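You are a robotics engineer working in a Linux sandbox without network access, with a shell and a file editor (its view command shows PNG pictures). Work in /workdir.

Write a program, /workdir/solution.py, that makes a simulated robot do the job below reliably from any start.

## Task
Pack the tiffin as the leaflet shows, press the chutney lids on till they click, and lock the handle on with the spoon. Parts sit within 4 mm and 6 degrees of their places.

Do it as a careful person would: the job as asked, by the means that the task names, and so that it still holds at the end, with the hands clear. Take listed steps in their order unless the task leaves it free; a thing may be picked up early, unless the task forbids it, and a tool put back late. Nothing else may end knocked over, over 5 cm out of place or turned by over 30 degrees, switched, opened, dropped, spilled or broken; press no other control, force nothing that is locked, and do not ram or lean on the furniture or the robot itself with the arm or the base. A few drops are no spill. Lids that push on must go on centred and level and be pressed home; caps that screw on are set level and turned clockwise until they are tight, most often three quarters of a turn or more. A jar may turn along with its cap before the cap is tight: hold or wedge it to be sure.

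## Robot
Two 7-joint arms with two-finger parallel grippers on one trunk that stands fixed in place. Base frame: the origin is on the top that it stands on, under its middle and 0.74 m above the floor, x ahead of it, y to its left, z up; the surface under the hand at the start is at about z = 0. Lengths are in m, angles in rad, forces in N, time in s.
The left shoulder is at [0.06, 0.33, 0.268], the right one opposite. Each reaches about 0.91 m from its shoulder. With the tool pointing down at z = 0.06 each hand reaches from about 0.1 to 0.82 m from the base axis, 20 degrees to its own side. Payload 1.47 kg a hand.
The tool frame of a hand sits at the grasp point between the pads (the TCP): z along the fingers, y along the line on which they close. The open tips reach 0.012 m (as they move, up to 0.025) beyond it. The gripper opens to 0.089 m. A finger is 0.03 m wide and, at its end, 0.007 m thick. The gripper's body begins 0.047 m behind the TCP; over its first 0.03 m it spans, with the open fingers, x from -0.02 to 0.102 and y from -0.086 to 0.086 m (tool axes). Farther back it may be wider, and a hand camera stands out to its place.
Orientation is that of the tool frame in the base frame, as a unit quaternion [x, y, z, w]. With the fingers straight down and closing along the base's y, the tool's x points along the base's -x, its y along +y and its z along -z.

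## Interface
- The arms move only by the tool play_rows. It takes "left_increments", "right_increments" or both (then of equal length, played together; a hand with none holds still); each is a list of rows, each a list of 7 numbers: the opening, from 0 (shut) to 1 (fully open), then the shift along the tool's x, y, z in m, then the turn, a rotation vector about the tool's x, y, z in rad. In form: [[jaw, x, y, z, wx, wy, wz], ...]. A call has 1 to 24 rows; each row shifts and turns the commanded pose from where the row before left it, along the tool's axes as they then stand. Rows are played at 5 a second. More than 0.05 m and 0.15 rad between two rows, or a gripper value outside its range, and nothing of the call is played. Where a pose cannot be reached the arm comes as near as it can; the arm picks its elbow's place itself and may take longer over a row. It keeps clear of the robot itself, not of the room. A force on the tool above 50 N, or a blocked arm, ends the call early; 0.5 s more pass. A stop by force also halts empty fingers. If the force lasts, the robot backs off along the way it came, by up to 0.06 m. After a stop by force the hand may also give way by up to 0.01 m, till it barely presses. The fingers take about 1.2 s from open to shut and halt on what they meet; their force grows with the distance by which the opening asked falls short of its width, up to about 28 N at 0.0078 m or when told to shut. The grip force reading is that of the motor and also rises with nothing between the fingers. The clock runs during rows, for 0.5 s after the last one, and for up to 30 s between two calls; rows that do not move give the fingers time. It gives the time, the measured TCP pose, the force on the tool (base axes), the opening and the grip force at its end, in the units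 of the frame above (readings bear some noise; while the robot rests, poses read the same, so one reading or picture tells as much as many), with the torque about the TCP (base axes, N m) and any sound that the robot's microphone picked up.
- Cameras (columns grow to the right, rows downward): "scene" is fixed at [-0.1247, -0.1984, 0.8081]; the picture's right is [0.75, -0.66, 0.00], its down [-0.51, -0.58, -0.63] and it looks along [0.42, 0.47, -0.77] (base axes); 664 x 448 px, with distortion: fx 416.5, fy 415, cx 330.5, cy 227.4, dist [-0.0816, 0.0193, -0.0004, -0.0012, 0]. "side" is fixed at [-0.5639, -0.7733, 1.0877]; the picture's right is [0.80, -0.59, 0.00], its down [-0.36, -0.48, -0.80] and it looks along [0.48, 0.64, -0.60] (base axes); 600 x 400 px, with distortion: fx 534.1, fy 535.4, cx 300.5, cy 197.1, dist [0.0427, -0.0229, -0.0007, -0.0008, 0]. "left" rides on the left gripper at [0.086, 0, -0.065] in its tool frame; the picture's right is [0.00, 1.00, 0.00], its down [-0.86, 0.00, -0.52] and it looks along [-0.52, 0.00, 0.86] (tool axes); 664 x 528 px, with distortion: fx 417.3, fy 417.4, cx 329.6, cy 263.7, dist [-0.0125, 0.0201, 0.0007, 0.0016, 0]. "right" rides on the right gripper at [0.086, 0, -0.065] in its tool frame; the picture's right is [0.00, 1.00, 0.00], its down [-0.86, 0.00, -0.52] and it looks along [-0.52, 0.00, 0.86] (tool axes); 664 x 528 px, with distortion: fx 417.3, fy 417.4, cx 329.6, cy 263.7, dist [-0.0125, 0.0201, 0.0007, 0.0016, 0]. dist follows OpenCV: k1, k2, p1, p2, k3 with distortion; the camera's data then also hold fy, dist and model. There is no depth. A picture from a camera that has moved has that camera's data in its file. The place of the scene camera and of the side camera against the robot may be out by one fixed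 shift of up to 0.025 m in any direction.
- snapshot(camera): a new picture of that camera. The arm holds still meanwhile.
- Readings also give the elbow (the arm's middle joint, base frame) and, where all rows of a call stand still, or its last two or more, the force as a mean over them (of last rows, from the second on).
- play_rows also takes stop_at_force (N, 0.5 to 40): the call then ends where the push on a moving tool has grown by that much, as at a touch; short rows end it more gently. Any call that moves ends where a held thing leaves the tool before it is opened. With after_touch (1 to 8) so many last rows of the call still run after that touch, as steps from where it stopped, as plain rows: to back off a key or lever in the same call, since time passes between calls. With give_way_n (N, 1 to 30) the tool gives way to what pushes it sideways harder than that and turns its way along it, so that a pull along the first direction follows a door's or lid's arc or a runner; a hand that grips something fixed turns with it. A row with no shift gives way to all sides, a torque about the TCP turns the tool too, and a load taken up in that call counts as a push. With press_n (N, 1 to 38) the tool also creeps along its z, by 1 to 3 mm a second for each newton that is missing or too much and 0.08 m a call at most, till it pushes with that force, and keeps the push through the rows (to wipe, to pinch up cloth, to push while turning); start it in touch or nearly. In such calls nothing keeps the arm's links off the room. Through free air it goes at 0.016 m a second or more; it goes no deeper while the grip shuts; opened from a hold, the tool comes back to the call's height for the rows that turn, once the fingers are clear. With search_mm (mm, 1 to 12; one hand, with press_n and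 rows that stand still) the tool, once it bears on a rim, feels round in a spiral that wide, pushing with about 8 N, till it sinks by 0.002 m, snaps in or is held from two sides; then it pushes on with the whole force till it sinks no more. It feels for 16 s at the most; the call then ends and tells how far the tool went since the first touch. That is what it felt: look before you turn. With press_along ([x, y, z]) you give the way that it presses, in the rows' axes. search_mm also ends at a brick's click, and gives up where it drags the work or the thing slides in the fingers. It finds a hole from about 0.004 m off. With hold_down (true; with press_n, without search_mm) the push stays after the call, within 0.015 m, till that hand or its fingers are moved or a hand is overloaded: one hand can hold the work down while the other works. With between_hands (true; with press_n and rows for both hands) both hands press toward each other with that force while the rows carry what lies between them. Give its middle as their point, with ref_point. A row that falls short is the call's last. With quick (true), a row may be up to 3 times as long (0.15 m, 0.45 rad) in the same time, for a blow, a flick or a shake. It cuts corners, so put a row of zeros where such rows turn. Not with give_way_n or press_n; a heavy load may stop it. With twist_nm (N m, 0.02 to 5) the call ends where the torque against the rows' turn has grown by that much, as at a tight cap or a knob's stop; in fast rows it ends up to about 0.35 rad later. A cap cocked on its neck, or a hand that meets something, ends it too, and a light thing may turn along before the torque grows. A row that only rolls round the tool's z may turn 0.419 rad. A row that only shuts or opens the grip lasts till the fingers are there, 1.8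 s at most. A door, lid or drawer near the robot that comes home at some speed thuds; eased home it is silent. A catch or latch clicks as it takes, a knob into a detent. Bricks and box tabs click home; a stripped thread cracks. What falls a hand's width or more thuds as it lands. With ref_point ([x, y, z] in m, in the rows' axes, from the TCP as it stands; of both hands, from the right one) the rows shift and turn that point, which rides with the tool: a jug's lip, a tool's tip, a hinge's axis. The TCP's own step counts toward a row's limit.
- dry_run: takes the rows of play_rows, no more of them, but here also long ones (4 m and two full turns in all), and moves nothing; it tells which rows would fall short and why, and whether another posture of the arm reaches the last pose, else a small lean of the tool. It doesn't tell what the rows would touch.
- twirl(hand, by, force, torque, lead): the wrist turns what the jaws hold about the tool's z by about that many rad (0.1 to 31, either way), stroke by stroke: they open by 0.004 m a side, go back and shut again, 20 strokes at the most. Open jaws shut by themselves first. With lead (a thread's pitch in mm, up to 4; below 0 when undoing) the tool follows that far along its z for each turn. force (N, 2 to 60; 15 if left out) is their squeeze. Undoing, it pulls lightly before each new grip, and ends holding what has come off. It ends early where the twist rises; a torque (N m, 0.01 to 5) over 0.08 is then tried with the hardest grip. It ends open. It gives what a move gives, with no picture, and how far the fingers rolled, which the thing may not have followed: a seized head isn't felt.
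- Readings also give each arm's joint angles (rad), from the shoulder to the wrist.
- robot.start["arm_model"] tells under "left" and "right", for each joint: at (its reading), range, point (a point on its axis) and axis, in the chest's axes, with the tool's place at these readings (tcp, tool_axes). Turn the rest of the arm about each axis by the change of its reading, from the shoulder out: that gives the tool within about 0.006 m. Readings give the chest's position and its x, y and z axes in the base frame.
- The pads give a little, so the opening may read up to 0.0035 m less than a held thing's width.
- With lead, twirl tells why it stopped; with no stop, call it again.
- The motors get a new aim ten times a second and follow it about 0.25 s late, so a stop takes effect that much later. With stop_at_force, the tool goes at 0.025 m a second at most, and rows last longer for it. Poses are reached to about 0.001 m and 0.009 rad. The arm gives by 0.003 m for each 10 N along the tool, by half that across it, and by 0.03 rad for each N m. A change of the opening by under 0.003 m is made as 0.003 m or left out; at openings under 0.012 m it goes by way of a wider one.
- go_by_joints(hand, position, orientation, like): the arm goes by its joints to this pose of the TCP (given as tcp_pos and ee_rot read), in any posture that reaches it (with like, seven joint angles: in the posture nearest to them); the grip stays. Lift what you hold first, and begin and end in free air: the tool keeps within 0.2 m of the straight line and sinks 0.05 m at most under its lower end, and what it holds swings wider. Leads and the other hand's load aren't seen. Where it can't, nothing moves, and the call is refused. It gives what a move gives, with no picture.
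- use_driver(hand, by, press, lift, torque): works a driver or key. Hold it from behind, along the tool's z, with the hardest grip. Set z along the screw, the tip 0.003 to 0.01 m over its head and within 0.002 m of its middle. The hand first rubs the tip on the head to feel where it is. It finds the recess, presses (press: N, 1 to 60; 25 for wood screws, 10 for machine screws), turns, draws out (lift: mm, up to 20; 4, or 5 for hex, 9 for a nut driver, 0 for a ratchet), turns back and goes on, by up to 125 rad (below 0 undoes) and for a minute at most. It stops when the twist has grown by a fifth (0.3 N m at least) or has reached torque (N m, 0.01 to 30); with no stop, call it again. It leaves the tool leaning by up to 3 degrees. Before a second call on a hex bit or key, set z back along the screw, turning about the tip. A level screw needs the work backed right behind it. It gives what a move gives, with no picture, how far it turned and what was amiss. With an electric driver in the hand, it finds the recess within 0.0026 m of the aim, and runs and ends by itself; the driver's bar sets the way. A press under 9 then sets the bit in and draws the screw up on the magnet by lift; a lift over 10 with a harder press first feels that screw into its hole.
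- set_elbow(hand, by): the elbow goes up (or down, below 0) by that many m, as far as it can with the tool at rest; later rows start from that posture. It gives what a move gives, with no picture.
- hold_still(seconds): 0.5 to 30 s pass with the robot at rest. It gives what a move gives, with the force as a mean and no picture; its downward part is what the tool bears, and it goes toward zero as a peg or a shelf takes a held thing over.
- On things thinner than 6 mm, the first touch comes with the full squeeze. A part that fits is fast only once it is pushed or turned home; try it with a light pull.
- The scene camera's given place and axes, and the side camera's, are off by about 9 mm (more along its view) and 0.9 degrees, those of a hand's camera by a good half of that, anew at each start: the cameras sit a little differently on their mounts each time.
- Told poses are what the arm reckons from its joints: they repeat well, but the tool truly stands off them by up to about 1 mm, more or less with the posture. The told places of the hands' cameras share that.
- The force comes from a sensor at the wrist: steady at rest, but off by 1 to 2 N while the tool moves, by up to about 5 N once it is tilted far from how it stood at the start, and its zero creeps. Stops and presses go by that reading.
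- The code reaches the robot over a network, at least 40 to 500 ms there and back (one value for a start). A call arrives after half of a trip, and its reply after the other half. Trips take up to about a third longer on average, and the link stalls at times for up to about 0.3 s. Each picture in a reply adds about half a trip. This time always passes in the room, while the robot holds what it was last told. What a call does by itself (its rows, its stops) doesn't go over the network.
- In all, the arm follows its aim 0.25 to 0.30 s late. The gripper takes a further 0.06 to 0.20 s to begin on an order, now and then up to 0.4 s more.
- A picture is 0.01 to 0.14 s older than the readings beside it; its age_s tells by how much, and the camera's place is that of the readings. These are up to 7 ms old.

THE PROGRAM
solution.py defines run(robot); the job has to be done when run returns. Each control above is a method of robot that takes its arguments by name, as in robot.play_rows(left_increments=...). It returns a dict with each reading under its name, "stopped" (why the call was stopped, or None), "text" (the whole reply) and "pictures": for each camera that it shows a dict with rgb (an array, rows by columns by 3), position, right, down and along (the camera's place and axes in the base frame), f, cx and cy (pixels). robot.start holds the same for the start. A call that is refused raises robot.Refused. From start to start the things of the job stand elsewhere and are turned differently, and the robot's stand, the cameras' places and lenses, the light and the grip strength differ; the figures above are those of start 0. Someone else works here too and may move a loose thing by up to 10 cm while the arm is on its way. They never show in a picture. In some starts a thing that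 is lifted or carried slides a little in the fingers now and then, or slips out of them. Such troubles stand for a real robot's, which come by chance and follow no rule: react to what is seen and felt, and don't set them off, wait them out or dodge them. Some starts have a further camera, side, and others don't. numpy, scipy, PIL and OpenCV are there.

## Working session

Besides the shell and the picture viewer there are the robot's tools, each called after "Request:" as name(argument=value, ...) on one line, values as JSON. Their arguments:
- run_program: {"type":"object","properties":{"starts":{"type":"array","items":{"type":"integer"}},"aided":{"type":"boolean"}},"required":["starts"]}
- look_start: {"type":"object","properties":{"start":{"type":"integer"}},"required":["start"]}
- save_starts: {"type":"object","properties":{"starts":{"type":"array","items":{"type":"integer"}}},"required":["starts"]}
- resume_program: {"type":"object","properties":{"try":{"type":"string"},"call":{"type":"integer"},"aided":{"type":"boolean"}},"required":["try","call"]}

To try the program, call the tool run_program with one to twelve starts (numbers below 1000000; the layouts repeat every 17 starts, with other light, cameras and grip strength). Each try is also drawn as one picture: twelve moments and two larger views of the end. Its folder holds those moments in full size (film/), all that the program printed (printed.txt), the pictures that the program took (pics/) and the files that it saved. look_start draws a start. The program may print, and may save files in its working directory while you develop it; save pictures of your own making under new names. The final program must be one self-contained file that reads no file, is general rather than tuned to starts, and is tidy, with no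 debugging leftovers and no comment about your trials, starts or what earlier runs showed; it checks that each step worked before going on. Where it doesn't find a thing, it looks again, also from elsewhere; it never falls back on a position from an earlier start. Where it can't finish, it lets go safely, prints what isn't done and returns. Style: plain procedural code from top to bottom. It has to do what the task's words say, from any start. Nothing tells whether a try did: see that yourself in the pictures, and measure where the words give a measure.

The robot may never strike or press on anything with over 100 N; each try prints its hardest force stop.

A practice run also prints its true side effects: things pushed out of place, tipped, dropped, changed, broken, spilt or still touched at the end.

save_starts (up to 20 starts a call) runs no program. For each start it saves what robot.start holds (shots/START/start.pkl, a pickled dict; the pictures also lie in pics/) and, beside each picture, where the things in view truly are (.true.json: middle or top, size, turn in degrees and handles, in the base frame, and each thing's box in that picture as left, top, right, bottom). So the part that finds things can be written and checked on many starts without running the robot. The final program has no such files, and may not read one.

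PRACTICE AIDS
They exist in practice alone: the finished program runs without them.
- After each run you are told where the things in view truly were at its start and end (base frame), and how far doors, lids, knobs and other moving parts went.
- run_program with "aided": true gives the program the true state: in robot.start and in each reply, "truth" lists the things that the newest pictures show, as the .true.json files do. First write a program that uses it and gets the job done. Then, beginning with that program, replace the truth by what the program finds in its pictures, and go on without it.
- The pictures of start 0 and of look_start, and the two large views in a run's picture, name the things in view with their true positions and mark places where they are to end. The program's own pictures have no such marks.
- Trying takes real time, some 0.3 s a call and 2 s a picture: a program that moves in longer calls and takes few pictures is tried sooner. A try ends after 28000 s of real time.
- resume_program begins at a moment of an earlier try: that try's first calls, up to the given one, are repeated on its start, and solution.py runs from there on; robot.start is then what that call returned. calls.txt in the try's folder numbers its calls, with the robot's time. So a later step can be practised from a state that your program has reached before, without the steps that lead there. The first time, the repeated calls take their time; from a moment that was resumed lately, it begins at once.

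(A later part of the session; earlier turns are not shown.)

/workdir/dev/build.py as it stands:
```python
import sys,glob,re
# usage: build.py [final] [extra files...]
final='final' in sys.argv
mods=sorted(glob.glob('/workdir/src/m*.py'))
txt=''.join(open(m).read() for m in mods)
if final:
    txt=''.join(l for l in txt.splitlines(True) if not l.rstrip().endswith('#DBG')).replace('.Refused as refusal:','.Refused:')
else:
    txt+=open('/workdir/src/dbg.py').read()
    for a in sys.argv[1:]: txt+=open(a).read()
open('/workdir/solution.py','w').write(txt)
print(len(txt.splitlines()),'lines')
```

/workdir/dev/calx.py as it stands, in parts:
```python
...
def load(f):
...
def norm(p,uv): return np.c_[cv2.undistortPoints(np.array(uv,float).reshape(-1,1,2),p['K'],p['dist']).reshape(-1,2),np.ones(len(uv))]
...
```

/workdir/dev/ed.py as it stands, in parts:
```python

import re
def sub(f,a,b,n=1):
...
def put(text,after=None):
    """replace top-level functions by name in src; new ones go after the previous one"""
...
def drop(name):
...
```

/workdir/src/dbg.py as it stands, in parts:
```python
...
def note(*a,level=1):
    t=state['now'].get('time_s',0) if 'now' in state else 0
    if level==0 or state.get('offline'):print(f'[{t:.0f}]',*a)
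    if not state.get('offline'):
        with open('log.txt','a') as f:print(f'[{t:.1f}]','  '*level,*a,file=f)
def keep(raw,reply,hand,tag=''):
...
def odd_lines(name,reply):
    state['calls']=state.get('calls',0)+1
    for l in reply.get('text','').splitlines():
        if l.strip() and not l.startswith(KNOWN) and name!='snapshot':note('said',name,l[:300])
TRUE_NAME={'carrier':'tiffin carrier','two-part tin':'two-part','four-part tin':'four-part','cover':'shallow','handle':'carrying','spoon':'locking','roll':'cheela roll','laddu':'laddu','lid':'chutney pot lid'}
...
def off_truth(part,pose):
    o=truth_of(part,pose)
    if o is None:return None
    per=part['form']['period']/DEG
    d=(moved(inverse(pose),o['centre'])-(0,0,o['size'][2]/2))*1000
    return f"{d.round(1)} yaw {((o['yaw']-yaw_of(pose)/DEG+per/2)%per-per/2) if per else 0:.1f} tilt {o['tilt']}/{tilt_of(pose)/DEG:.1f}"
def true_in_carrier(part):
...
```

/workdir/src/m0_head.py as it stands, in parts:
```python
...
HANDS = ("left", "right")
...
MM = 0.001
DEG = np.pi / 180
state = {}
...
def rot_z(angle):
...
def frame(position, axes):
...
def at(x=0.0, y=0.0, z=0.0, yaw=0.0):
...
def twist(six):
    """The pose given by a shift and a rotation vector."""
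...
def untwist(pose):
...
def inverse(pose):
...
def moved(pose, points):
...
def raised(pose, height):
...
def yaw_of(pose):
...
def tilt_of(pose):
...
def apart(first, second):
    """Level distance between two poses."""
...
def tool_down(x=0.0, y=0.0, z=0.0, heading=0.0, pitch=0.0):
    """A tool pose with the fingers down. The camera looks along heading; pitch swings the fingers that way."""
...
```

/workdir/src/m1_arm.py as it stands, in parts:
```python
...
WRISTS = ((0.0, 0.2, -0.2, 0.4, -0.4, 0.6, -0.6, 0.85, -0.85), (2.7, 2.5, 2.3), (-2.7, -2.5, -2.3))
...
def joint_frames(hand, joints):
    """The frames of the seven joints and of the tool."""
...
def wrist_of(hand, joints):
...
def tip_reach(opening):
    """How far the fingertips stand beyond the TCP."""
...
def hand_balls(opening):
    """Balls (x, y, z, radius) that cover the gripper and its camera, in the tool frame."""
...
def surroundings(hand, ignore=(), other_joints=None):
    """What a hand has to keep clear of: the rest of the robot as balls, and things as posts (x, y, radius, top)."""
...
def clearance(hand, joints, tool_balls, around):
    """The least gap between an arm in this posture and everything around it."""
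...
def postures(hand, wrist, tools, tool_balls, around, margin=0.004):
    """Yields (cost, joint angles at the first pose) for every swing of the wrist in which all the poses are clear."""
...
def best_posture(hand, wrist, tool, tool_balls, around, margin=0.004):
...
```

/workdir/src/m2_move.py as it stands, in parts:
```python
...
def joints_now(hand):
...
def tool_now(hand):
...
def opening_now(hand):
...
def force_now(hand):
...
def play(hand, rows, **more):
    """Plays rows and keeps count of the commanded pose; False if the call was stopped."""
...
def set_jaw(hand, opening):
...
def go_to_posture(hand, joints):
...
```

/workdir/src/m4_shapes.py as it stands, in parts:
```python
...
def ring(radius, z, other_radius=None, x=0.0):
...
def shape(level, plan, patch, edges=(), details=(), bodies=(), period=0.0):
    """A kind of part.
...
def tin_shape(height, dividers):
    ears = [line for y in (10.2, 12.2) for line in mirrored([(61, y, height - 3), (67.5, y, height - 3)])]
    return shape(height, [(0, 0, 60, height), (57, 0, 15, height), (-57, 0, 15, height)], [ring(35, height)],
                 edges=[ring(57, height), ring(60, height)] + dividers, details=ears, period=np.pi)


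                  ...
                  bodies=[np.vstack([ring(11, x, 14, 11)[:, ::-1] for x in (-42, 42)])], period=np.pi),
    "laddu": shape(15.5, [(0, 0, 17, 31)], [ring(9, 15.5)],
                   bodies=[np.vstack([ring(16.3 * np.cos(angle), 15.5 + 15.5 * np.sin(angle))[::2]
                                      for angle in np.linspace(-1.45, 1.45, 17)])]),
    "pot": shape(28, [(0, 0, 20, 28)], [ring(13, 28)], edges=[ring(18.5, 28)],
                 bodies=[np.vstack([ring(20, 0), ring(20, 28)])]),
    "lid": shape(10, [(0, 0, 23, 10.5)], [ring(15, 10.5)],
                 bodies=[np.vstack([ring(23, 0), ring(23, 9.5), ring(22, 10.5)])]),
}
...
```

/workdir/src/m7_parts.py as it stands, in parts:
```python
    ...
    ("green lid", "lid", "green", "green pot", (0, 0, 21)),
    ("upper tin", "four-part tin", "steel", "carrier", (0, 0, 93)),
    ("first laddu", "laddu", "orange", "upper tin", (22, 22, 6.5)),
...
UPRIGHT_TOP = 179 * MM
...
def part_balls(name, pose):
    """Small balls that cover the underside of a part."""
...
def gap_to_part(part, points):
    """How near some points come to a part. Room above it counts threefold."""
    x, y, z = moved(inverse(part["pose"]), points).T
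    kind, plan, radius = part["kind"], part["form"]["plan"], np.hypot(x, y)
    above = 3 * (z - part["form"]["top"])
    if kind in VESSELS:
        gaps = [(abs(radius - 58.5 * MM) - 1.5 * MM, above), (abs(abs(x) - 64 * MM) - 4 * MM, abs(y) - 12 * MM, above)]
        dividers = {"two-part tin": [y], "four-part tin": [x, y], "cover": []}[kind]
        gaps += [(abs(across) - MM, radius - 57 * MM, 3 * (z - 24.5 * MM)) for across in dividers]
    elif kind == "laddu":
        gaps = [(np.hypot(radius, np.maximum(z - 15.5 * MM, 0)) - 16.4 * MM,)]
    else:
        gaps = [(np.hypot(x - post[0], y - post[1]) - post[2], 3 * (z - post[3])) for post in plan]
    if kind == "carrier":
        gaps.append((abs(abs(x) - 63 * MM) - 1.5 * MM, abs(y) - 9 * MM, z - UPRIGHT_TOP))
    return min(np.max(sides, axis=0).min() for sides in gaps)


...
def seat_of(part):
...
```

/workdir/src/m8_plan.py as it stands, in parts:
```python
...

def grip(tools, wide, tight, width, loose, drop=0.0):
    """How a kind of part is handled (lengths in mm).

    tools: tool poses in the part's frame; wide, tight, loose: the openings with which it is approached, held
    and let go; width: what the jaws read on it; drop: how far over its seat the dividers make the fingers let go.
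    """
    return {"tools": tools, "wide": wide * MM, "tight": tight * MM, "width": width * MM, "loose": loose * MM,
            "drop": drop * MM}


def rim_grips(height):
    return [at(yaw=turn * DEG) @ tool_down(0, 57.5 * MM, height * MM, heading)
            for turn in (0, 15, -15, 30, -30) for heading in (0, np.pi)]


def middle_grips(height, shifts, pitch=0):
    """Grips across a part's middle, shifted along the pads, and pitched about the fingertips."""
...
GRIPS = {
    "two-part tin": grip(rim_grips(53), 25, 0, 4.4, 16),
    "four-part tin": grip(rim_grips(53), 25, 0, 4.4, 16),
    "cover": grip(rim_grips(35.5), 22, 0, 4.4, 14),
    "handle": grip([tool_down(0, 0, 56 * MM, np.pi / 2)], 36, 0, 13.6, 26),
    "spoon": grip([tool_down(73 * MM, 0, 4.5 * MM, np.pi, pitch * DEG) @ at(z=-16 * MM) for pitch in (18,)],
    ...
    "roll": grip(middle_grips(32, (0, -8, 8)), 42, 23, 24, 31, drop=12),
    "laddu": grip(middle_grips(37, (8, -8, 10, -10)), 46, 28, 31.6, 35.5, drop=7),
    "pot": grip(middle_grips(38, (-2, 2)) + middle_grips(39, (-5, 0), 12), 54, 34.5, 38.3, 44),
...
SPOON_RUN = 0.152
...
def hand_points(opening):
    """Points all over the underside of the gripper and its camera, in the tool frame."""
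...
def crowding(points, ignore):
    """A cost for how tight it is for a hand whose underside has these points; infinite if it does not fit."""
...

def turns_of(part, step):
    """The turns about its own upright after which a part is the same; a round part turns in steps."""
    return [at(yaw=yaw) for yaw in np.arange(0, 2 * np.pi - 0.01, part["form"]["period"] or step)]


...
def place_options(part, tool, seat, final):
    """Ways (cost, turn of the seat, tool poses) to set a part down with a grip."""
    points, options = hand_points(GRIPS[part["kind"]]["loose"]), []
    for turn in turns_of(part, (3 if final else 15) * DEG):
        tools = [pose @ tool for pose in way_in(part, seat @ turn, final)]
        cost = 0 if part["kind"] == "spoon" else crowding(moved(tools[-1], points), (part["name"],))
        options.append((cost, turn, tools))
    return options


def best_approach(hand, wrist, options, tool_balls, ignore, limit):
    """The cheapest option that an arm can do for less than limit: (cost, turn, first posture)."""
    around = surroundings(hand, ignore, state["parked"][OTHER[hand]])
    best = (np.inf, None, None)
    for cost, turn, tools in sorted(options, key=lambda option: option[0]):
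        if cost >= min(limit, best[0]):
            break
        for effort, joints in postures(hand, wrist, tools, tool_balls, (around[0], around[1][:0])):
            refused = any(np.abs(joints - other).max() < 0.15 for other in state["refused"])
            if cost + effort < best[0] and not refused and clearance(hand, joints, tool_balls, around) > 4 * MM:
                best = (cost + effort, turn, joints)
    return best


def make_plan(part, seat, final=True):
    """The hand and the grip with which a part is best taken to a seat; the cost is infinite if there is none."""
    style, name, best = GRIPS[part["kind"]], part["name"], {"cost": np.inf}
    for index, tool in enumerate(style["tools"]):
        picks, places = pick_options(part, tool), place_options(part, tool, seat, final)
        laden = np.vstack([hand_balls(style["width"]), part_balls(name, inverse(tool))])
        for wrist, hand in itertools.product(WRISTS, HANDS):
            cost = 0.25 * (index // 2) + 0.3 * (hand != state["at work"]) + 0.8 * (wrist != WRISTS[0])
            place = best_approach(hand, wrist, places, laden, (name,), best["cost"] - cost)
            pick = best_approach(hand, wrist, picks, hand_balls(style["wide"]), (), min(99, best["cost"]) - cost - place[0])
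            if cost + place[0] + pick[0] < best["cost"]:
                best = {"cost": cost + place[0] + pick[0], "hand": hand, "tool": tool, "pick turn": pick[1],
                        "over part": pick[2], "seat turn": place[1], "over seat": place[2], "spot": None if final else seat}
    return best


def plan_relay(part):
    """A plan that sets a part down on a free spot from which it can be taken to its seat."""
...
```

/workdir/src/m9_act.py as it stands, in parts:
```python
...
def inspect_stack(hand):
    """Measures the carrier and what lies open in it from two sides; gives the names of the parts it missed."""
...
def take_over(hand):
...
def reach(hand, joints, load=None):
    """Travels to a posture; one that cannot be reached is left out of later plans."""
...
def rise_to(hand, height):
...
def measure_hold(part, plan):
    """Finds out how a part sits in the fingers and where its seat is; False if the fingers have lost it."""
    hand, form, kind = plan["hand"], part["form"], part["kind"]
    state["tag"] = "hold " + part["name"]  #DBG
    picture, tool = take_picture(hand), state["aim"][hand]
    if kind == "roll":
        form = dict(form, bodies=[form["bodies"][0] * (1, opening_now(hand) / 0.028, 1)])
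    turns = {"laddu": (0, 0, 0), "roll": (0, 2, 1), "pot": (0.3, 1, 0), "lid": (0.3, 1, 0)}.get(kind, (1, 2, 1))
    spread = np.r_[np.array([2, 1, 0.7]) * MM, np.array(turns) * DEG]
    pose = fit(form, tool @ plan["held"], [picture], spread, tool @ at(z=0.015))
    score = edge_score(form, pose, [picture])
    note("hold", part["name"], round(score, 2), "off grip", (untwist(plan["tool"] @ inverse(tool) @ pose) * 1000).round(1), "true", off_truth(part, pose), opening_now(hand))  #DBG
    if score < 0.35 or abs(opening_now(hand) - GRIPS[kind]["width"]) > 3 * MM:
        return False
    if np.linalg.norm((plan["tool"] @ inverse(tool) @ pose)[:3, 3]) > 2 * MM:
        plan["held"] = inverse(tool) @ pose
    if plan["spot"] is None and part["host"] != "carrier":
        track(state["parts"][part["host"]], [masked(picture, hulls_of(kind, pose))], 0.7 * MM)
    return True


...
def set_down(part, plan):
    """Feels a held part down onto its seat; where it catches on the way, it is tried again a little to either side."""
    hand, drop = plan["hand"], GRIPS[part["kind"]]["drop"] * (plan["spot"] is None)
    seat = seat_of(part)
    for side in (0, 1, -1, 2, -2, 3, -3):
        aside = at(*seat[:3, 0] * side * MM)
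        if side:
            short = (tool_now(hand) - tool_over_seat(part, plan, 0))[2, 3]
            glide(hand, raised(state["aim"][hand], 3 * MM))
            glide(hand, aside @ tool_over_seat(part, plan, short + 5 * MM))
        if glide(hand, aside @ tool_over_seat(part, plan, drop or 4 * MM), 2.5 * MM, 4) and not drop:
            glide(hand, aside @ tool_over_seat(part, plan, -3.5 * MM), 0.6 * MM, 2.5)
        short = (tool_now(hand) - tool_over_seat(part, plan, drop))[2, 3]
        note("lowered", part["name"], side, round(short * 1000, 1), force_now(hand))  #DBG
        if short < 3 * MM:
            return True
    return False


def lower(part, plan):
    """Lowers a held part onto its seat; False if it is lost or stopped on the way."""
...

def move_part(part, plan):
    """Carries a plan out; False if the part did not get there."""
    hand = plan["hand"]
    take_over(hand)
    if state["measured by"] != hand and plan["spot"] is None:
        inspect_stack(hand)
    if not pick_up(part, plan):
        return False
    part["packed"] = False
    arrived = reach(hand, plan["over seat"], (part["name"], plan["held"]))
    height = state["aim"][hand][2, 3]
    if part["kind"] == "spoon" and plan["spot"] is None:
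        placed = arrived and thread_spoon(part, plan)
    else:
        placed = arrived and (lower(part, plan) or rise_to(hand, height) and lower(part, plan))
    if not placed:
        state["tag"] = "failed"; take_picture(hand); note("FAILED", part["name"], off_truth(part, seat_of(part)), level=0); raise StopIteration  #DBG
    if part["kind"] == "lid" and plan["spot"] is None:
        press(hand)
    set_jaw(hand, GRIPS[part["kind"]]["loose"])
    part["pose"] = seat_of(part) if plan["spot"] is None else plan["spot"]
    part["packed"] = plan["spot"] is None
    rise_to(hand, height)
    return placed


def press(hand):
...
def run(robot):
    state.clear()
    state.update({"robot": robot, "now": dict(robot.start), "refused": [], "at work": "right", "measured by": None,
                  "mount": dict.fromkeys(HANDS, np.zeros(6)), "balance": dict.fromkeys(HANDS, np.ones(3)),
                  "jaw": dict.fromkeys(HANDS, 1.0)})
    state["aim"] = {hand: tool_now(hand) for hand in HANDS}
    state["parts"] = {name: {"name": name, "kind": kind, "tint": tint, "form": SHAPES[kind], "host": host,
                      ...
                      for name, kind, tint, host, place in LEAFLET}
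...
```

View /workdir/pics/a.png

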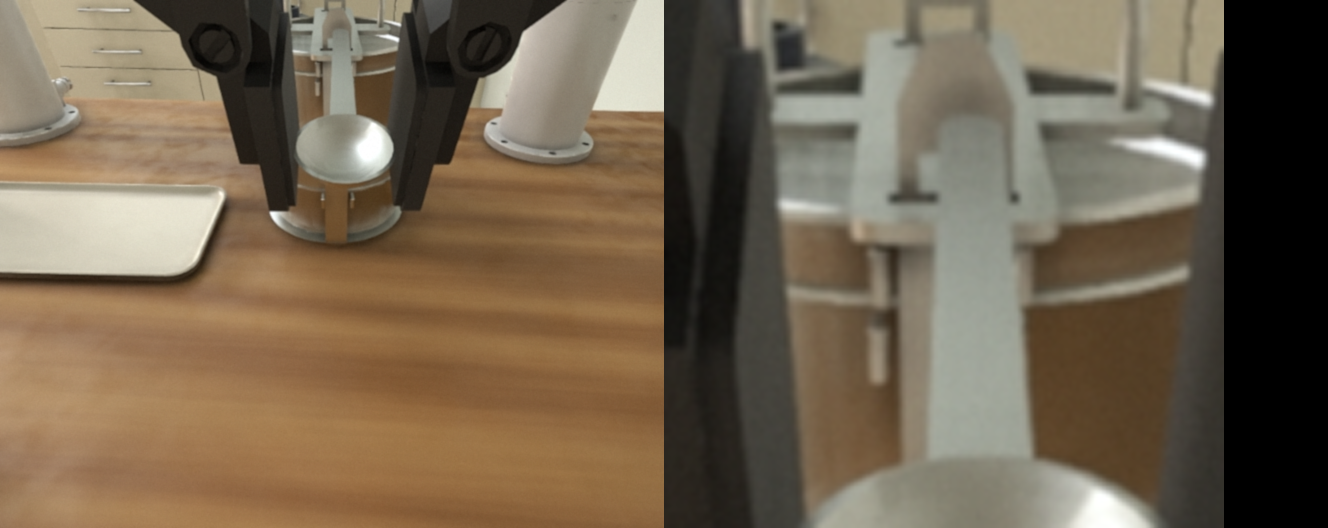

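```bash
cd /workdir && python3 - <<'EOF'
exec(open('dev/ed.py').read())
for a,b in (('48.5','48'),('(0, 0, 93)','(0, 0, 92)'),('137.5','136'),('155.5','154')): sub('m7',a,b)
sub('m7',', 6.5))',', 6))',0)
sub('m4','edges=[ring(57, height), ring(60, height)]','edges=[ring(57.4, height - 1), ring(60.2, height - 1)]')
sub('m4','return shape(height, [(0, 0, 60','return shape(height - 1, [(0, 0, 60')
sub('m4','''edges=[ring(18.5, 28)],
                 bodies=[np.vstack([ring(20, 0), ring(20, 28)])]),''','''edges=[ring(20, 28)], details=[ring(18.4, 28)],
                 bodies=[np.vstack([ring(18.8, 0), ring(20, 28)])]),''')
sub('m4','''shape(10, [(0, 0, 23, 10.5)], [ring(15, 10.5)],
                 bodies=[np.vstack([ring(23, 0), ring(23, 9.5), ring(22, 10.5)])]),''','''shape(9, [(0, 0, 23, 10)], [ring(15, 10)], edges=[ring(21.7, 10)],
                 bodies=[np.vstack([ring(22.7, 0), ring(22.8, 9), ring(21.7, 10)])]),''')
sub('m4','''shape(15.5, [(0, 0, 17, 31)], [ring(9, 15.5)],
                   bodies=[np.vstack([ring(16.3 * np.cos(angle), 15.5 + 15.5 * np.sin(angle))[::2]''','''shape(14.5, [(0, 0, 17, 30)], [ring(9, 14.5)],
                   bodies=[np.vstack([ring(16.1 * np.cos(angle), 14.5 + 15 * np.sin(angle))[::2]''')
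sub('m7','z - 15.5 * MM, 0)) - 16.4','z - 14.5 * MM, 0)) - 16.3')
sub('m8','57.5 * MM','57.8 * MM')
put('''
def stretch_is_clear(hand, start, end, tool_balls, around, steady):
    """Whether the arm can go by its joints between two postures, no closer to things than at the ends."""
    if steady:
        first, middle, last = (joint_frames(hand, joints)[7][2, :3] for joints in (start, (start + end) / 2, end))
        if np.linalg.norm(middle - (first + last) / 2) > 0.15:
            return False
    needed = min(0.012, *(clearance(hand, joints, tool_balls, around) - 0.002 for joints in (start, end)))
    count = int(sweep(start, end) / 0.02) + 2
    steps = sorted(np.linspace(0, 1, count + 1)[1:-1], key=lambda step: abs(step - 0.5))
    return all(clearance(hand, start + (end - start) * step, tool_balls, around) > needed for step in steps)


def sweep(start, end):
    """Roughly how far the arm's links move between two postures."""
    return np.abs(end - start) @ (0.5, 0.5, 0.3, 0.4, 0.2, 0.2, 0.12)


def pieces(hand, start, end):
    """The postures that cut a stretch into pieces on which the tool neither strays nor sinks far."""
    middle = (start + end) / 2
    first, between, last = (joint_frames(hand, joints)[7][:3, 3] for joints in (start, middle, end))
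    if np.linalg.norm(between - (first + last) / 2) < 0.15 and between[2] > min(first[2], last[2]) - 0.03:
        return [end]
    return pieces(hand, start, middle) + pieces(hand, middle, end)


def stations(hand, ends, tool_balls, around):
    """Yields postures to pass through: straight over the two ends first, then anywhere."""
    ends = [(wrist_of(hand, joints), joint_frames(hand, joints)[7]) for joints in ends]
    for height in (0.14, 0.22, 0.28, 0.35):
        for wrist, tool in ends:
            if tool[2, 3] < height - 0.01:
                yield best_posture(hand, wrist, raised(tool, height - tool[2, 3]), tool_balls, around)
    chance, first, last = state["chance"], ends[0][1][:2, 3], ends[1][1][:2, 3]
    for wrist, tool in ends * 300:
        place = first + chance.random() * (last - first) + chance.normal(0, 0.08, 2)
        turned = frame((*place, chance.uniform(0.12, 0.38)), rot_z(chance.normal(0, 1.2)) @ tool[:3, :3])
        yield best_posture(hand, wrist, turned, tool_balls, around, 0.015)


def find_route(hand, goal, tool_balls, around, steady, roundabout):
    """Postures that lead clear of everything from where the arm is to the goal, or None."""
    def link(chains, joints):
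        nearest = sorted(chains, key=lambda chain: sweep(chain[-1], joints) + 0.1 * len(chain))[:3]
        return next((chain + [joints] for chain in nearest
                     if stretch_is_clear(hand, chain[-1], joints, tool_balls, around, steady)), None)

    start = joints_now(hand)
    if not roundabout and stretch_is_clear(hand, start, goal, tool_balls, around, steady):
        return pieces(hand, start, goal)
    outward, homeward = [[start]], [[goal]]
    for joints in itertools.islice(stations(hand, (start, goal), tool_balls, around), 8 * roundabout, None):
        if joints is not None:
            out, home = link(outward, joints), link(homeward, joints)
            if out and home:
                chain = out + home[-2::-1]
                return [piece for a, b in zip(chain, chain[1:]) for piece in pieces(hand, a, b)]
            if out or home:
                (outward if out else homeward).append(out or home)
    return None


def travel(hand, goal, load=None):
    """Takes the arm through free air to a posture. load is (a part's name, its pose in the tool frame)."""
    tool_balls = hand_balls(opening_now(hand))
    if load:
        tool_balls = np.vstack([tool_balls, part_balls(*load)])
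    for attempt in range(3):
        route = find_route(hand, goal, tool_balls, surroundings(hand, load[:1] if load else ()), bool(load), attempt > 0)
        if route is None:
            note("no route", hand, joints_now(hand), goal, level=0)  #DBG
            return False
        if all(go_to_posture(hand, joints) for joints in route):
            return True
        if load and state["now"]["stopped"]:
            break
    return False


def glide(hand, goal, step=5 * MM, stop=8.0):
    """Moves the tool straight to a pose in rows of about that step; False if a push of stop newtons ends it early."""
    free = force_now(hand)
    for _ in range(12):
        start = state["aim"][hand]
        whole = untwist(inverse(start) @ goal)
        count = int(max(np.linalg.norm(whole[:3]) / step, np.linalg.norm(whole[3:]) / 0.04 + 1))
        poses = [start @ twist(whole * share) for share in np.linspace(0, 1, count + 1)[:25]]
        if not play(hand, [untwist(inverse(a) @ b).tolist() for a, b in zip(poses, poses[1:])], stop_at_force=stop):
            note("glide stop", ((tool_now(hand) - goal)[:3, 3] * 1000).round(1), force_now(hand))  #DBG
            if "row's line" in state["now"]["stopped"]:
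                gone = moved(inverse(start), tool_now(hand)[:3, 3])
                state["aim"][hand] = start @ twist(whole * (gone @ whole[:3]) / (whole[:3] @ whole[:3]))
            return False
        lag = (tool_now(hand) - poses[-1])[:3, 3]
        if np.linalg.norm(lag) > 1.9 * MM and np.linalg.norm(force_now(hand) - free) < 1.5:
            note("REBASE", (lag * 1000).round(1))  #DBG
            state["aim"][hand] = at(*lag) @ poses[-1]
        elif count <= 24:
            note("glide", (goal[:3, 3] * 1000).round(1), (untwist(inverse(goal) @ tool_now(hand)) * 1000).round(1), force_now(hand), opening_now(hand), level=2)  #DBG
            return True
    return False


def call(name, **arguments):
    reply = getattr(state["robot"], name)(**arguments)
    state["now"].update(reply)
    state["heard"] += [line for line in reply["text"].splitlines() if line.startswith("heard")]
    odd_lines(name, reply)  #DBG
    return reply
''')
drop('routes')
sub('m8','''def grip(tools, wide, tight, width, loose, drop=0.0):''','''def grip(tools, wide, tight, width, loose, lowest=0.0):''')
sub('m8','''drop: how far over its seat the dividers make the fingers let go.''','''lowest: how high the dividers keep the TCP over its seat.''')
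sub('m8','"drop": drop * MM','"lowest": lowest * MM')
sub('m8','drop=12','lowest=44.2');sub('m8','drop=7','lowest=44.2')
sub('m8','middle_grips(37, (8, -8, 10, -10))','middle_grips(38, (8, -8, 10, -10)) + middle_grips(44.2, (8, -8))')
put('''
def drop_of(part, tool):
    """How far over its seat a part has to be let go."""
    return max(GRIPS[part["kind"]]["lowest"] - tool[2, 3], 0)


def way_in(part, tool, seat, final):
    """The poses of a part from where it sets out for a seat to where it is let go."""
    if not final:
        return [raised(seat, 0.06), seat]
    if part["kind"] == "spoon":
        return [seat @ at(SPOON_RUN + 0.004, 0, 0.015), seat @ at(SPOON_RUN), seat]
    return [raised(seat, UPRIGHT_TOP + 0.012 - seat[2, 3]), raised(seat, drop_of(part, tool))]
''',after='turns_of')
sub('m8','way_in(part, seat @ turn, final)','way_in(part, tool, seat @ turn, final)')
put('''
def plan_press(lid):
    """The hand, the tool pose and the posture over it with which shut fingers best press on a lid's middle."""
    best = {"cost": np.inf}
    for pitch, shift in ((0, 0), (12, -15)):
        tool = tool_down(z=lid["form"]["top"], pitch=pitch * DEG) @ at(shift * MM, 0, -tip_reach(0))
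        lows = [lid["pose"] @ turn @ tool for turn in turns_of(lid, 6 * DEG)]
        options = [(crowding(moved(low, hand_points(0)), (lid["name"], lid["host"])) + 0.1 * pitch, low,
                    [raised(low, UPRIGHT_TOP + 0.04 - low[2, 3]), low]) for low in lows]
        for wrist, hand in itertools.product(WRISTS, HANDS):
            bias = preference(hand, wrist)
            cost, low, joints = best_approach(hand, wrist, options, hand_balls(0), (), best["cost"] - bias)
            if cost + bias < best["cost"]:
                best = {"cost": cost + bias, "hand": hand, "low": low, "over": joints}
    return best
''',after='make_plan')
put('''
def preference(hand, wrist):
    return 0.3 * (hand != state["at work"]) + 1.5 * (wrist != WRISTS[0])
''',after='best_approach')
sub('m8','0.3 * (hand != state["at work"]) + 0.8 * (wrist != WRISTS[0])','preference(hand, wrist)')
sub('m9','GRIPS[part["kind"]]["drop"] * (plan["spot"] is None)','drop_of(part, plan["tool"]) * (plan["spot"] is None)')
sub('m9','''    if part["kind"] == "lid" and plan["spot"] is None:
        press(hand)
''','')
drop('press')
put('''
def clicked():
    return any("snap" in sound or "click" in sound for sound in state["heard"])


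def press_home(lid):
    """Presses on a lid with shut fingers, harder step by step, until it clicks."""
    plan = plan_press(lid)
    if plan["cost"] == np.inf:
        return False
    hand = plan["hand"]
    take_over(hand)
    set_jaw(hand, 0)
    if not reach(hand, plan["over"]):
        return False
    height = state["aim"][hand][2, 3]
    if glide(hand, raised(plan["low"], 6 * MM), 2.5 * MM, 5):
        glide(hand, raised(plan["low"], -3 * MM), 0.6 * MM, 2.5)
        touch, here, free, give = state["aim"][hand], tool_now(hand), force_now(hand), np.zeros(2)
        note("touch", ((here - plan["low"])[:3, 3] * 1000).round(1), tilt_of(plan["low"]))  #DBG
        for _ in range(18):
            drift, push = (tool_now(hand) - here)[:3, 3], force_now(hand) - free
            note("press", push, (drift * 1000).round(1), (untwist(inverse(here) @ tool_now(hand))[3:] / DEG).round(1))  #DBG
            if clicked() or push[2] > 39 or drift[2] < -5 * MM:
                break
            # The loaded arm bends sideways as well; the aim leads against that, so that the pot is not dragged.
            error = drift[:2] - 0.15 * MM * push[:2]
            give += 0.4 * error
            aim = state["aim"][hand]
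            if not play(hand, [untwist(inverse(aim) @ at(*(-give - 0.7 * error), -2.3 * MM) @ aim).tolist()]):
                break
        back = untwist(inverse(state["aim"][hand]) @ raised(touch, 3 * MM))
        play(hand, [(back / 8).tolist()] * 8)
    rise_to(hand, height)
    return clicked()


def thread_spoon(part, plan):
    """Slides the held spoon through both uprights; where its tip butts, it is tried a little higher or lower."""
    def tool_at(out, up=1.5 * MM):
        return seat_of(part) @ at(out, 0, up) @ inverse(plan["held"])

    hand, pinch = plan["hand"], at(z=16 * MM)
    for out in (SPOON_RUN, SPOON_RUN - 4 * MM):
        if not (glide(hand, tool_at(out, 12 * MM), stop=3) and measure_hold(part, plan)):
            return False
    for face in (0.0645, -0.0615):
        out, measured = face + 0.094 - part["place"][0, 3], plan["held"]
        for droop, swerve in [(0.3, 0), (1.8, 0), (-1.2, 0), (3.3, 0), (-2.7, 0), (4.8, 0), (6.3, 0), (2, 3), (2, -3)]:
            plan["held"] = pinch @ twist(np.array([0, 0, 0, 0, droop, swerve]) / 167) @ inverse(pinch) @ measured
            glide(hand, tool_at(out + 3 * MM), 4 * MM, 4)
            through = glide(hand, tool_at(out - 9 * MM), 0.8 * MM, 1.5)
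            note("poke", face, droop, swerve, through, force_now(hand), off_truth(part, tool_now(hand) @ plan["held"]))  #DBG
            if through:
                break
            glide(hand, at(*seat_of(part)[:3, 0] * 6 * MM) @ state["aim"][hand])
        else:
            glide(hand, tool_at(SPOON_RUN + 4 * MM))
            return False
    glide(hand, tool_at(0, 0.5 * MM), MM, 2)
    return True


def pack(part):
    """Takes a part to its place in the carrier and checks that it sits there."""
    state["heard"] = []
    for _ in range(8):
        plan = make_plan(part, seat_of(part))
        if plan["cost"] == np.inf and not part["packed"]:
            plan = plan_relay(part)
        note("plan", part["name"], round(plan["cost"], 1), plan.get("hand"), plan.get("over part"), plan.get("over seat"), plan.get("spot") is not None)  #DBG
        if plan["cost"] == np.inf:
            return False
        if move_part(part, plan) and part["packed"]:
            if part["kind"] == "lid" and not any(clicked() or press_home(part) for _ in range(3)):
                return False
            missed = inspect_stack(state["at work"])
            note(part["name"], plan["hand"][0], missed or "", "seen", (untwist(inverse(seat_of(part)) @ part["pose"]) * 1000).round(1)[:3], "true", true_in_carrier(part), level=0)  #DBG
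            if apart(seat_of(part), part["pose"]) < 2.3 * MM or part["kind"] not in ("pot", "laddu"):
                return True
    return False
''',after='move_part')
sub('m9','"jaw": dict.fromkeys(HANDS, 1.0)}','"jaw": dict.fromkeys(HANDS, 1.0), "heard": [], "chance": np.random.default_rng(0)}')
sub('m9','''    if np.linalg.norm((plan["tool"] @ inverse(tool) @ pose)[:3, 3]) > 2 * MM:
        plan["held"] = inverse(tool) @ pose
''','''    if np.linalg.norm((plan["tool"] @ inverse(tool) @ pose)[:3, 3]) > 2 * MM or kind in ("spoon", "pot", "lid"):
        plan["held"] = inverse(tool) @ pose
''')
sub('m9','''"lid": (0.3, 1, 0)}''','''"lid": (0.3, 1, 0), "spoon": (0.3, 1, 1)}''')
sub('m9','''np.array([2, 1, 0.7]) * MM''','''np.array([2, 1, 0.7]) * MM * (0.3 if kind == "spoon" else 1)''')
sub('dbg','''    state['calls']=state.get('calls',0)+1
''','''    state['calls']=state.get('calls',0)+1
    state['truth']=reply.get('truth') or state.get('truth')
''')
sub('dbg','''    return f"{d.round(1)} yaw {((o['yaw']-yaw_of(pose)/DEG+per/2)%per-per/2) if per else 0:.1f} tilt {o['tilt']}/{tilt_of(pose)/DEG:.1f}"''','''    if abs(d).max()>45 and part['name']=='red lid':return None
    return f"{d.round(1)} y{((o['yaw']-yaw_of(pose)/DEG+per/2)%per-per/2) if per else 0:.1f} t{o['tilt']}/{tilt_of(pose)/DEG:.0f}"''')
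sub('dbg',"if level==0 or state.get('offline')","if level<0 or state.get('offline')")
sub('dbg',"'  '*level","['!','',' '][max(level,0)]")
EOF
python3 dev/build.py
```

```text
1559 lines
```

Request:
run_program(starts=[17,18,19,20,21,22], aided=true)

```text
start 17: the program ran to its end; ended at 652 s after 348 calls; force stops 0; side effects: tiffin mint is still touched; picture: runs/015_start17/film.png
truly, at the start (base frame, m): tiffin carrier middle [0.254, 0.364, 0.09], turned -90.0 degrees; two-part tiffin tin middle [0.098, 0.518, 0.025], turned 175.0 degrees; two-part tiffin tin middle [0.176, 0.673, 0.025], turned -169.0 degrees; four-part tiffin tin middle [0.386, 0.739, 0.025], turned 137.0 degrees; shallow tiffin cover middle [0.396, 0.47, 0.009], turned -89.0 degrees; carrying handle middle [0.411, 0.322, 0.025], turned -2.0 degrees; locking spoon middle [0.45, 0.132, 0.019], turned -87.0 degrees; cheela roll middle [0.236, 0.238, 0.015], turned -4.0 degrees; cheela roll middle [0.233, 0.179, 0.015], turned 1.0 degrees; laddu middle [0.2, 0.121, 0.019], turned 88.0 degrees; laddu middle [0.197, 0.059, 0.019], turned 158.0 degrees; laddu middle [0.262, 0.118, 0.019], turned -132.0 degrees; laddu middle [0.259, 0.056, 0.019], turned -62.0 degrees; mint chutney pot middle [0.125, -0.072, 0.014], turned -137.0 degrees; tomato chutney pot middle [0.381, 0.171, 0.014], turned 24.0 degrees; chutney pot lid middle [0.628, 0.04, 0.005], turned 91.0 degrees
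truly, at the end (base frame, m): tiffin carrier middle [0.254, 0.364, 0.09], turned -89.0 degrees; two-part tiffin tin middle [0.253, 0.363, 0.029], turned 90.0 degrees; two-part tiffin tin middle [0.253, 0.363, 0.073], turned -89.0 degrees; four-part tiffin tin middle [0.386, 0.739, 0.025], turned 137.0 degrees; shallow tiffin cover middle [0.396, 0.47, 0.009], turned -89.0 degrees; carrying handle middle [0.411, 0.322, 0.025], turned -2.0 degrees; locking spoon middle [0.45, 0.132, 0.019], turned -87.0 degrees; cheela roll middle [0.233, 0.361, 0.021], turned -88.0 degrees; cheela roll middle [0.273, 0.363, 0.021], turned 90.0 degrees; laddu middle [0.2, 0.121, 0.019], turned 88.0 degrees; laddu middle [0.197, 0.059, 0.019], turned 158.0 degrees; laddu middle [0.262, 0.118, 0.019], turned -132.0 degrees; laddu middle [0.259, 0.056, 0.019], turned -62.0 degrees; mint chutney pot middle [0.125, -0.071, 0.204], turned -138.0 degrees; tomato chutney pot middle [0.282, 0.363, 0.068], turned -81.0 degrees; chutney pot lid middle [0.628, 0.04, 0.005], turned 91.0 degrees

start 18: the program ran to its end; ended at 377 s after 208 calls; force stops 0; side effects: tiffin roll2 broken; picture: runs/015_start18/film.png
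truly, at the start (base frame, m): tiffin carrier middle [0.249, 0.307, 0.09], turned -83.0 degrees; two-part tiffin tin middle [0.196, 0.485, 0.025], turned 16.0 degrees; two-part tiffin tin middle [0.236, 0.679, 0.025], turned -130.0 degrees; four-part tiffin tin middle [0.459, 0.607, 0.025], turned -98.0 degrees; shallow tiffin cover middle [0.435, 0.398, 0.009], turned -108.0 degrees; carrying handle middle [0.441, 0.238, 0.025], turned 4.0 degrees; locking spoon middle [0.433, 0.0, 0.019], turned -89.0 degrees; cheela roll middle [0.236, 0.155, 0.015], turned -23.0 degrees; cheela roll middle [0.215, 0.099, 0.015], turned -18.0 degrees; laddu middle [0.165, 0.054, 0.019], turned 69.0 degrees; laddu middle [0.143, -0.004, 0.019], turned 139.0 degrees; laddu middle [0.223, 0.032, 0.019], turned -151.0 degrees; laddu middle [0.201, -0.026, 0.019], turned -81.0 degrees; mint chutney pot middle [0.555, 0.045, 0.014], turned -1.0 degrees; tomato chutney pot middle [0.495, -0.065, 0.014], turned 173.0 degrees; chutney pot lid middle [0.36, -0.053, 0.005], turned -92.0 degrees
truly, at the end (base frame, m): tiffin carrier middle [0.249, 0.308, 0.09], turned -83.0 degrees; two-part tiffin tin middle [0.25, 0.308, 0.029], turned -83.0 degrees; two-part tiffin tin middle [0.236, 0.679, 0.025], turned -130.0 degrees; four-part tiffin tin middle [0.459, 0.607, 0.025], turned -98.0 degrees; shallow tiffin cover middle [0.435, 0.398, 0.009], turned -108.0 degrees; carrying handle middle [0.441, 0.238, 0.025], turned 4.0 degrees; locking spoon middle [0.433, 0.0, 0.019], turned -89.0 degrees; cheela roll middle [0.268, 0.31, 0.021], turned -82.0 degrees; cheela roll middle [0.219, 0.097, 0.015], turned -17.0 degrees; laddu middle [0.156, 0.053, 0.018], turned 74.0 degrees; laddu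 middle [0.141, -0.013, 0.018], turned 144.0 degrees; laddu middle [0.231, 0.027, 0.018], turned -146.0 degrees; laddu middle [0.201, -0.026, 0.019], turned -81.0 degrees; mint chutney pot middle [0.555, 0.045, 0.014], turned -1.0 degrees; tomato chutney pot middle [0.495, -0.065, 0.014], turned 173.0 degrees; chutney pot lid middle [0.36, -0.053, 0.005], turned -92.0 degrees

start 19: the program ran to its end; ended at 331 s after 183 calls; force stops 0; side effects: none; picture: runs/015_start19/film.png
truly, at the start (base frame, m): tiffin carrier middle [0.257, 0.213, 0.09], turned 25.0 degrees; two-part tiffin tin middle [0.208, 0.401, 0.025], turned 80.0 degrees; two-part tiffin tin middle [0.222, 0.595, 0.025], turned 169.0 degrees; four-part tiffin tin middle [0.463, 0.556, 0.025], turned 17.0 degrees; shallow tiffin cover middle [0.449, 0.304, 0.009], turned -70.0 degrees; carrying handle middle [0.464, 0.159, 0.025], turned 0.0 degrees; locking spoon middle [0.446, -0.107, 0.019], turned -83.0 degrees; cheela roll middle [0.284, 0.056, 0.015], turned -2.0 degrees; cheela roll middle [0.284, -0.004, 0.015], turned 3.0 degrees; laddu middle [0.253, -0.063, 0.019], turned 90.0 degrees; laddu middle [0.253, -0.125, 0.019], turned 160.0 degrees; laddu middle [0.315, -0.063, 0.019], turned -130.0 degrees; laddu middle [0.315, -0.125, 0.019], turned -60.0 degrees; mint chutney pot middle [0.076, 0.159, 0.014], turned -172.0 degrees; tomato chutney pot middle [0.585, -0.073, 0.014], turned 130.0 degrees; chutney pot lid middle [0.618, -0.163, 0.005], turned 76.0 degrees
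truly, at the end (base frame, m): tiffin carrier middle [0.169, 0.246, 0.09], turned 38.0 degrees; two-part tiffin tin middle [0.208, 0.401, 0.025], turned 80.0 degrees; two-part tiffin tin middle [0.26, 0.219, 0.028], turned -162.0 degrees; four-part tiffin tin middle [0.463, 0.556, 0.025], turned 17.0 degrees; shallow tiffin cover middle [0.449, 0.304, 0.009], turned -70.0 degrees; carrying handle middle [0.464, 0.159, 0.025], turned 0.0 degrees; locking spoon middle [0.446, -0.107, 0.019], turned -83.0 degrees; cheela roll middle [0.284, 0.056, 0.015], turned -2.0 degrees; cheela roll middle [0.251, 0.234, 0.02], turned 19.0 degrees; laddu middle [0.253, -0.063, 0.019], turned 90.0 degrees; laddu middle [0.253, -0.125, 0.019], turned 160.0 degrees; laddu middle [0.315, -0.063, 0.019], turned -130.0 degrees; laddu middle [0.315, -0.125, 0.019], turned -60.0 degrees; mint chutney pot middle [0.076, 0.159, 0.014], turned -172.0 degrees; tomato chutney pot middle [0.585, -0.073, 0.014], turned 130.0 degrees; chutney pot lid middle [0.618, -0.163, 0.005], turned 76.0 degrees
Not done: second roll

start 20: the program ran to its end; ended at 496 s after 247 calls; force stops 0; side effects: tiffin tomato is still touched; picture: runs/015_start20/film.png
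truly, at the start (base frame, m): tiffin carrier middle [0.295, 0.005, 0.09], turned -87.0 degrees; two-part tiffin tin middle [0.228, 0.185, 0.025], turned 70.0 degrees; two-part tiffin tin middle [0.218, 0.373, 0.025], turned 118.0 degrees; four-part tiffin tin middle [0.5, 0.364, 0.025], turned -94.0 degrees; shallow tiffin cover middle [0.436, 0.17, 0.009], turned -79.0 degrees; carrying handle middle [0.459, -0.034, 0.025], turned 2.0 degrees; locking spoon middle [0.489, -0.243, 0.019], turned -89.0 degrees; cheela roll middle [0.322, -0.168, 0.015], turned -1.0 degrees; cheela roll middle [0.323, -0.228, 0.015], turned 4.0 degrees; laddu middle [0.293, -0.287, 0.019], turned 91.0 degrees; laddu middle [0.293, -0.349, 0.019], turned 161.0 degrees; laddu middle [0.355, -0.286, 0.019], turned -129.0 degrees; laddu middle [0.355, -0.348, 0.019], turned -59.0 degrees; mint chutney pot middle [0.436, -0.15, 0.014], turned 88.0 degrees; tomato chutney pot middle [0.085, -0.205, 0.014], turned -88.0 degrees; chutney pot lid middle [0.582, -0.243, 0.005], turned -152.0 degrees
truly, at the end (base frame, m): tiffin carrier middle [0.295, 0.005, 0.09], turned -88.0 degrees; two-part tiffin tin middle [0.295, 0.006, 0.073], turned 92.0 degrees; two-part tiffin tin middle [0.295, 0.005, 0.029], turned 92.0 degrees; four-part tiffin tin middle [0.5, 0.364, 0.025], turned -94.0 degrees; shallow tiffin cover middle [0.436, 0.17, 0.009], turned -79.0 degrees; carrying handle middle [0.459, -0.034, 0.025], turned 2.0 degrees; locking spoon middle [0.489, -0.243, 0.019], turned -89.0 degrees; cheela roll middle [0.274, 0.004, 0.021], turned -89.0 degrees; cheela roll middle [0.313, 0.006, 0.021], turned 91.0 degrees; laddu middle [0.293, -0.287, 0.019], turned 91.0 degrees; laddu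 middle [0.293, -0.349, 0.019], turned 161.0 degrees; laddu middle [0.355, -0.286, 0.019], turned -129.0 degrees; laddu middle [0.355, -0.348, 0.019], turned -59.0 degrees; mint chutney pot middle [0.436, -0.15, 0.014], turned 88.0 degrees; tomato chutney pot middle [0.086, -0.205, 0.074], turned -88.0 degrees; chutney pot lid middle [0.582, -0.243, 0.005], turned -152.0 degrees

start 21: the program ran to its end; ended at 231 s after 118 calls; force stops 0; side effects: tiffin low is still touched; picture: runs/015_start21/film.png
truly, at the start (base frame, m): tiffin carrier middle [0.132, 0.089, 0.09], turned 10.0 degrees; two-part tiffin tin middle [0.249, 0.271, 0.025], turned -104.0 degrees; two-part tiffin tin middle [0.144, 0.485, 0.025], turned -116.0 degrees; four-part tiffin tin middle [0.37, 0.441, 0.025], turned 7.0 degrees; shallow tiffin cover middle [0.407, 0.268, 0.009], turned -95.0 degrees; carrying handle middle [0.316, 0.126, 0.025], turned -5.0 degrees; locking spoon middle [0.459, -0.131, 0.019], turned -90.0 degrees; cheela roll middle [0.216, -0.062, 0.015], turned 12.0 degrees; cheela roll middle [0.23, -0.12, 0.015], turned 17.0 degrees; laddu middle [0.214, -0.185, 0.019], turned 104.0 degrees; laddu middle [0.229, -0.245, 0.019], turned 174.0 degrees; laddu middle [0.275, -0.17, 0.019], turned -116.0 degrees; laddu middle [0.29, -0.23, 0.019], turned -46.0 degrees; mint chutney pot middle [0.383, -0.095, 0.014], turned 86.0 degrees; tomato chutney pot middle [0.558, -0.272, 0.014], turned 1.0 degrees; chutney pot lid middle [0.407, 0.009, 0.005], turned 103.0 degrees
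truly, at the end (base frame, m): tiffin carrier middle [0.132, 0.089, 0.09], turned 10.0 degrees; two-part tiffin tin middle [0.239, 0.184, 0.335], turned 31.0 degrees; two-part tiffin tin middle [0.144, 0.485, 0.025], turned -116.0 degrees; four-part tiffin tin middle [0.37, 0.441, 0.025], turned 7.0 degrees; shallow tiffin cover middle [0.407, 0.268, 0.009], turned -95.0 degrees; carrying handle middle [0.316, 0.126, 0.025], turned -5.0 degrees; locking spoon middle [0.459, -0.131, 0.019], turned -90.0 degrees; cheela roll middle [0.216, -0.062, 0.015], turned 12.0 degrees; cheela roll middle [0.23, -0.12, 0.015], turned 17.0 degrees; laddu middle [0.214, -0.185, 0.019], turned 104.0 degrees; laddu middle [0.229, -0.245, 0.019], turned 174.0 degrees; laddu middle [0.275, -0.17, 0.019], turned -116.0 degrees; laddu middle [0.29, -0.23, 0.019], turned -46.0 degrees; mint chutney pot middle [0.383, -0.095, 0.014], turned 86.0 degrees; tomato chutney pot middle [0.558, -0.272, 0.014], turned 1.0 degrees; chutney pot lid middle [0.407, 0.009, 0.005], turned 103.0 degrees

start 22: the program ran to its end; ended at 324 s after 173 calls; force stops 0; side effects: none; picture: runs/015_start22/film.png
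truly, at the start (base frame, m): tiffin carrier middle [0.27, 0.11, 0.09], turned -83.0 degrees; two-part tiffin tin middle [0.213, 0.286, 0.025], turned -76.0 degrees; two-part tiffin tin middle [0.157, 0.48, 0.025], turned -7.0 degrees; four-part tiffin tin middle [0.468, 0.462, 0.025], turned 1.0 degrees; shallow tiffin cover middle [0.456, 0.273, 0.009], turned -99.0 degrees; carrying handle middle [0.446, 0.125, 0.025], turned -2.0 degrees; locking spoon middle [0.499, -0.137, 0.019], turned -93.0 degrees; cheela roll middle [0.198, -0.048, 0.015], turned -4.0 degrees; cheela roll middle [0.196, -0.108, 0.015], turned 1.0 degrees; laddu middle [0.163, -0.166, 0.019], turned 88.0 degrees; laddu middle [0.162, -0.228, 0.019], turned 158.0 degrees; laddu middle [0.225, -0.168, 0.019], turned -132.0 degrees; laddu middle [0.224, -0.23, 0.019], turned -62.0 degrees; mint chutney pot middle [0.34, -0.27, 0.014], turned 82.0 degrees; tomato chutney pot middle [0.542, -0.302, 0.014], turned 7.0 degrees; chutney pot lid middle [0.602, -0.164, 0.005], turned 96.0 degrees
truly, at the end (base frame, m): tiffin carrier middle [0.27, 0.11, 0.09], turned -82.0 degrees; two-part tiffin tin middle [0.27, 0.11, 0.029], turned -82.0 degrees; two-part tiffin tin middle [0.157, 0.48, 0.025], turned -7.0 degrees; four-part tiffin tin middle [0.468, 0.462, 0.025], turned 1.0 degrees; shallow tiffin cover middle [0.456, 0.273, 0.009], turned -99.0 degrees; carrying handle middle [0.446, 0.125, 0.025], turned -2.0 degrees; locking spoon middle [0.499, -0.137, 0.019], turned -93.0 degrees; cheela roll middle [0.286, 0.113, 0.022], turned -82.0 degrees; cheela roll middle [0.196, -0.108, 0.015], turned 1.0 degrees; laddu middle [0.155, -0.17, 0.018], turned 93.0 degrees; laddu middle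 [0.162, -0.237, 0.018], turned 163.0 degrees; laddu middle [0.234, -0.17, 0.018], turned -127.0 degrees; laddu middle [0.224, -0.23, 0.019], turned -62.0 degrees; mint chutney pot middle [0.34, -0.27, 0.014], turned 82.0 degrees; tomato chutney pot middle [0.542, -0.302, 0.014], turned 7.0 degrees; chutney pot lid middle [0.602, -0.164, 0.005], turned 96.0 degrees
Not done: second roll
```

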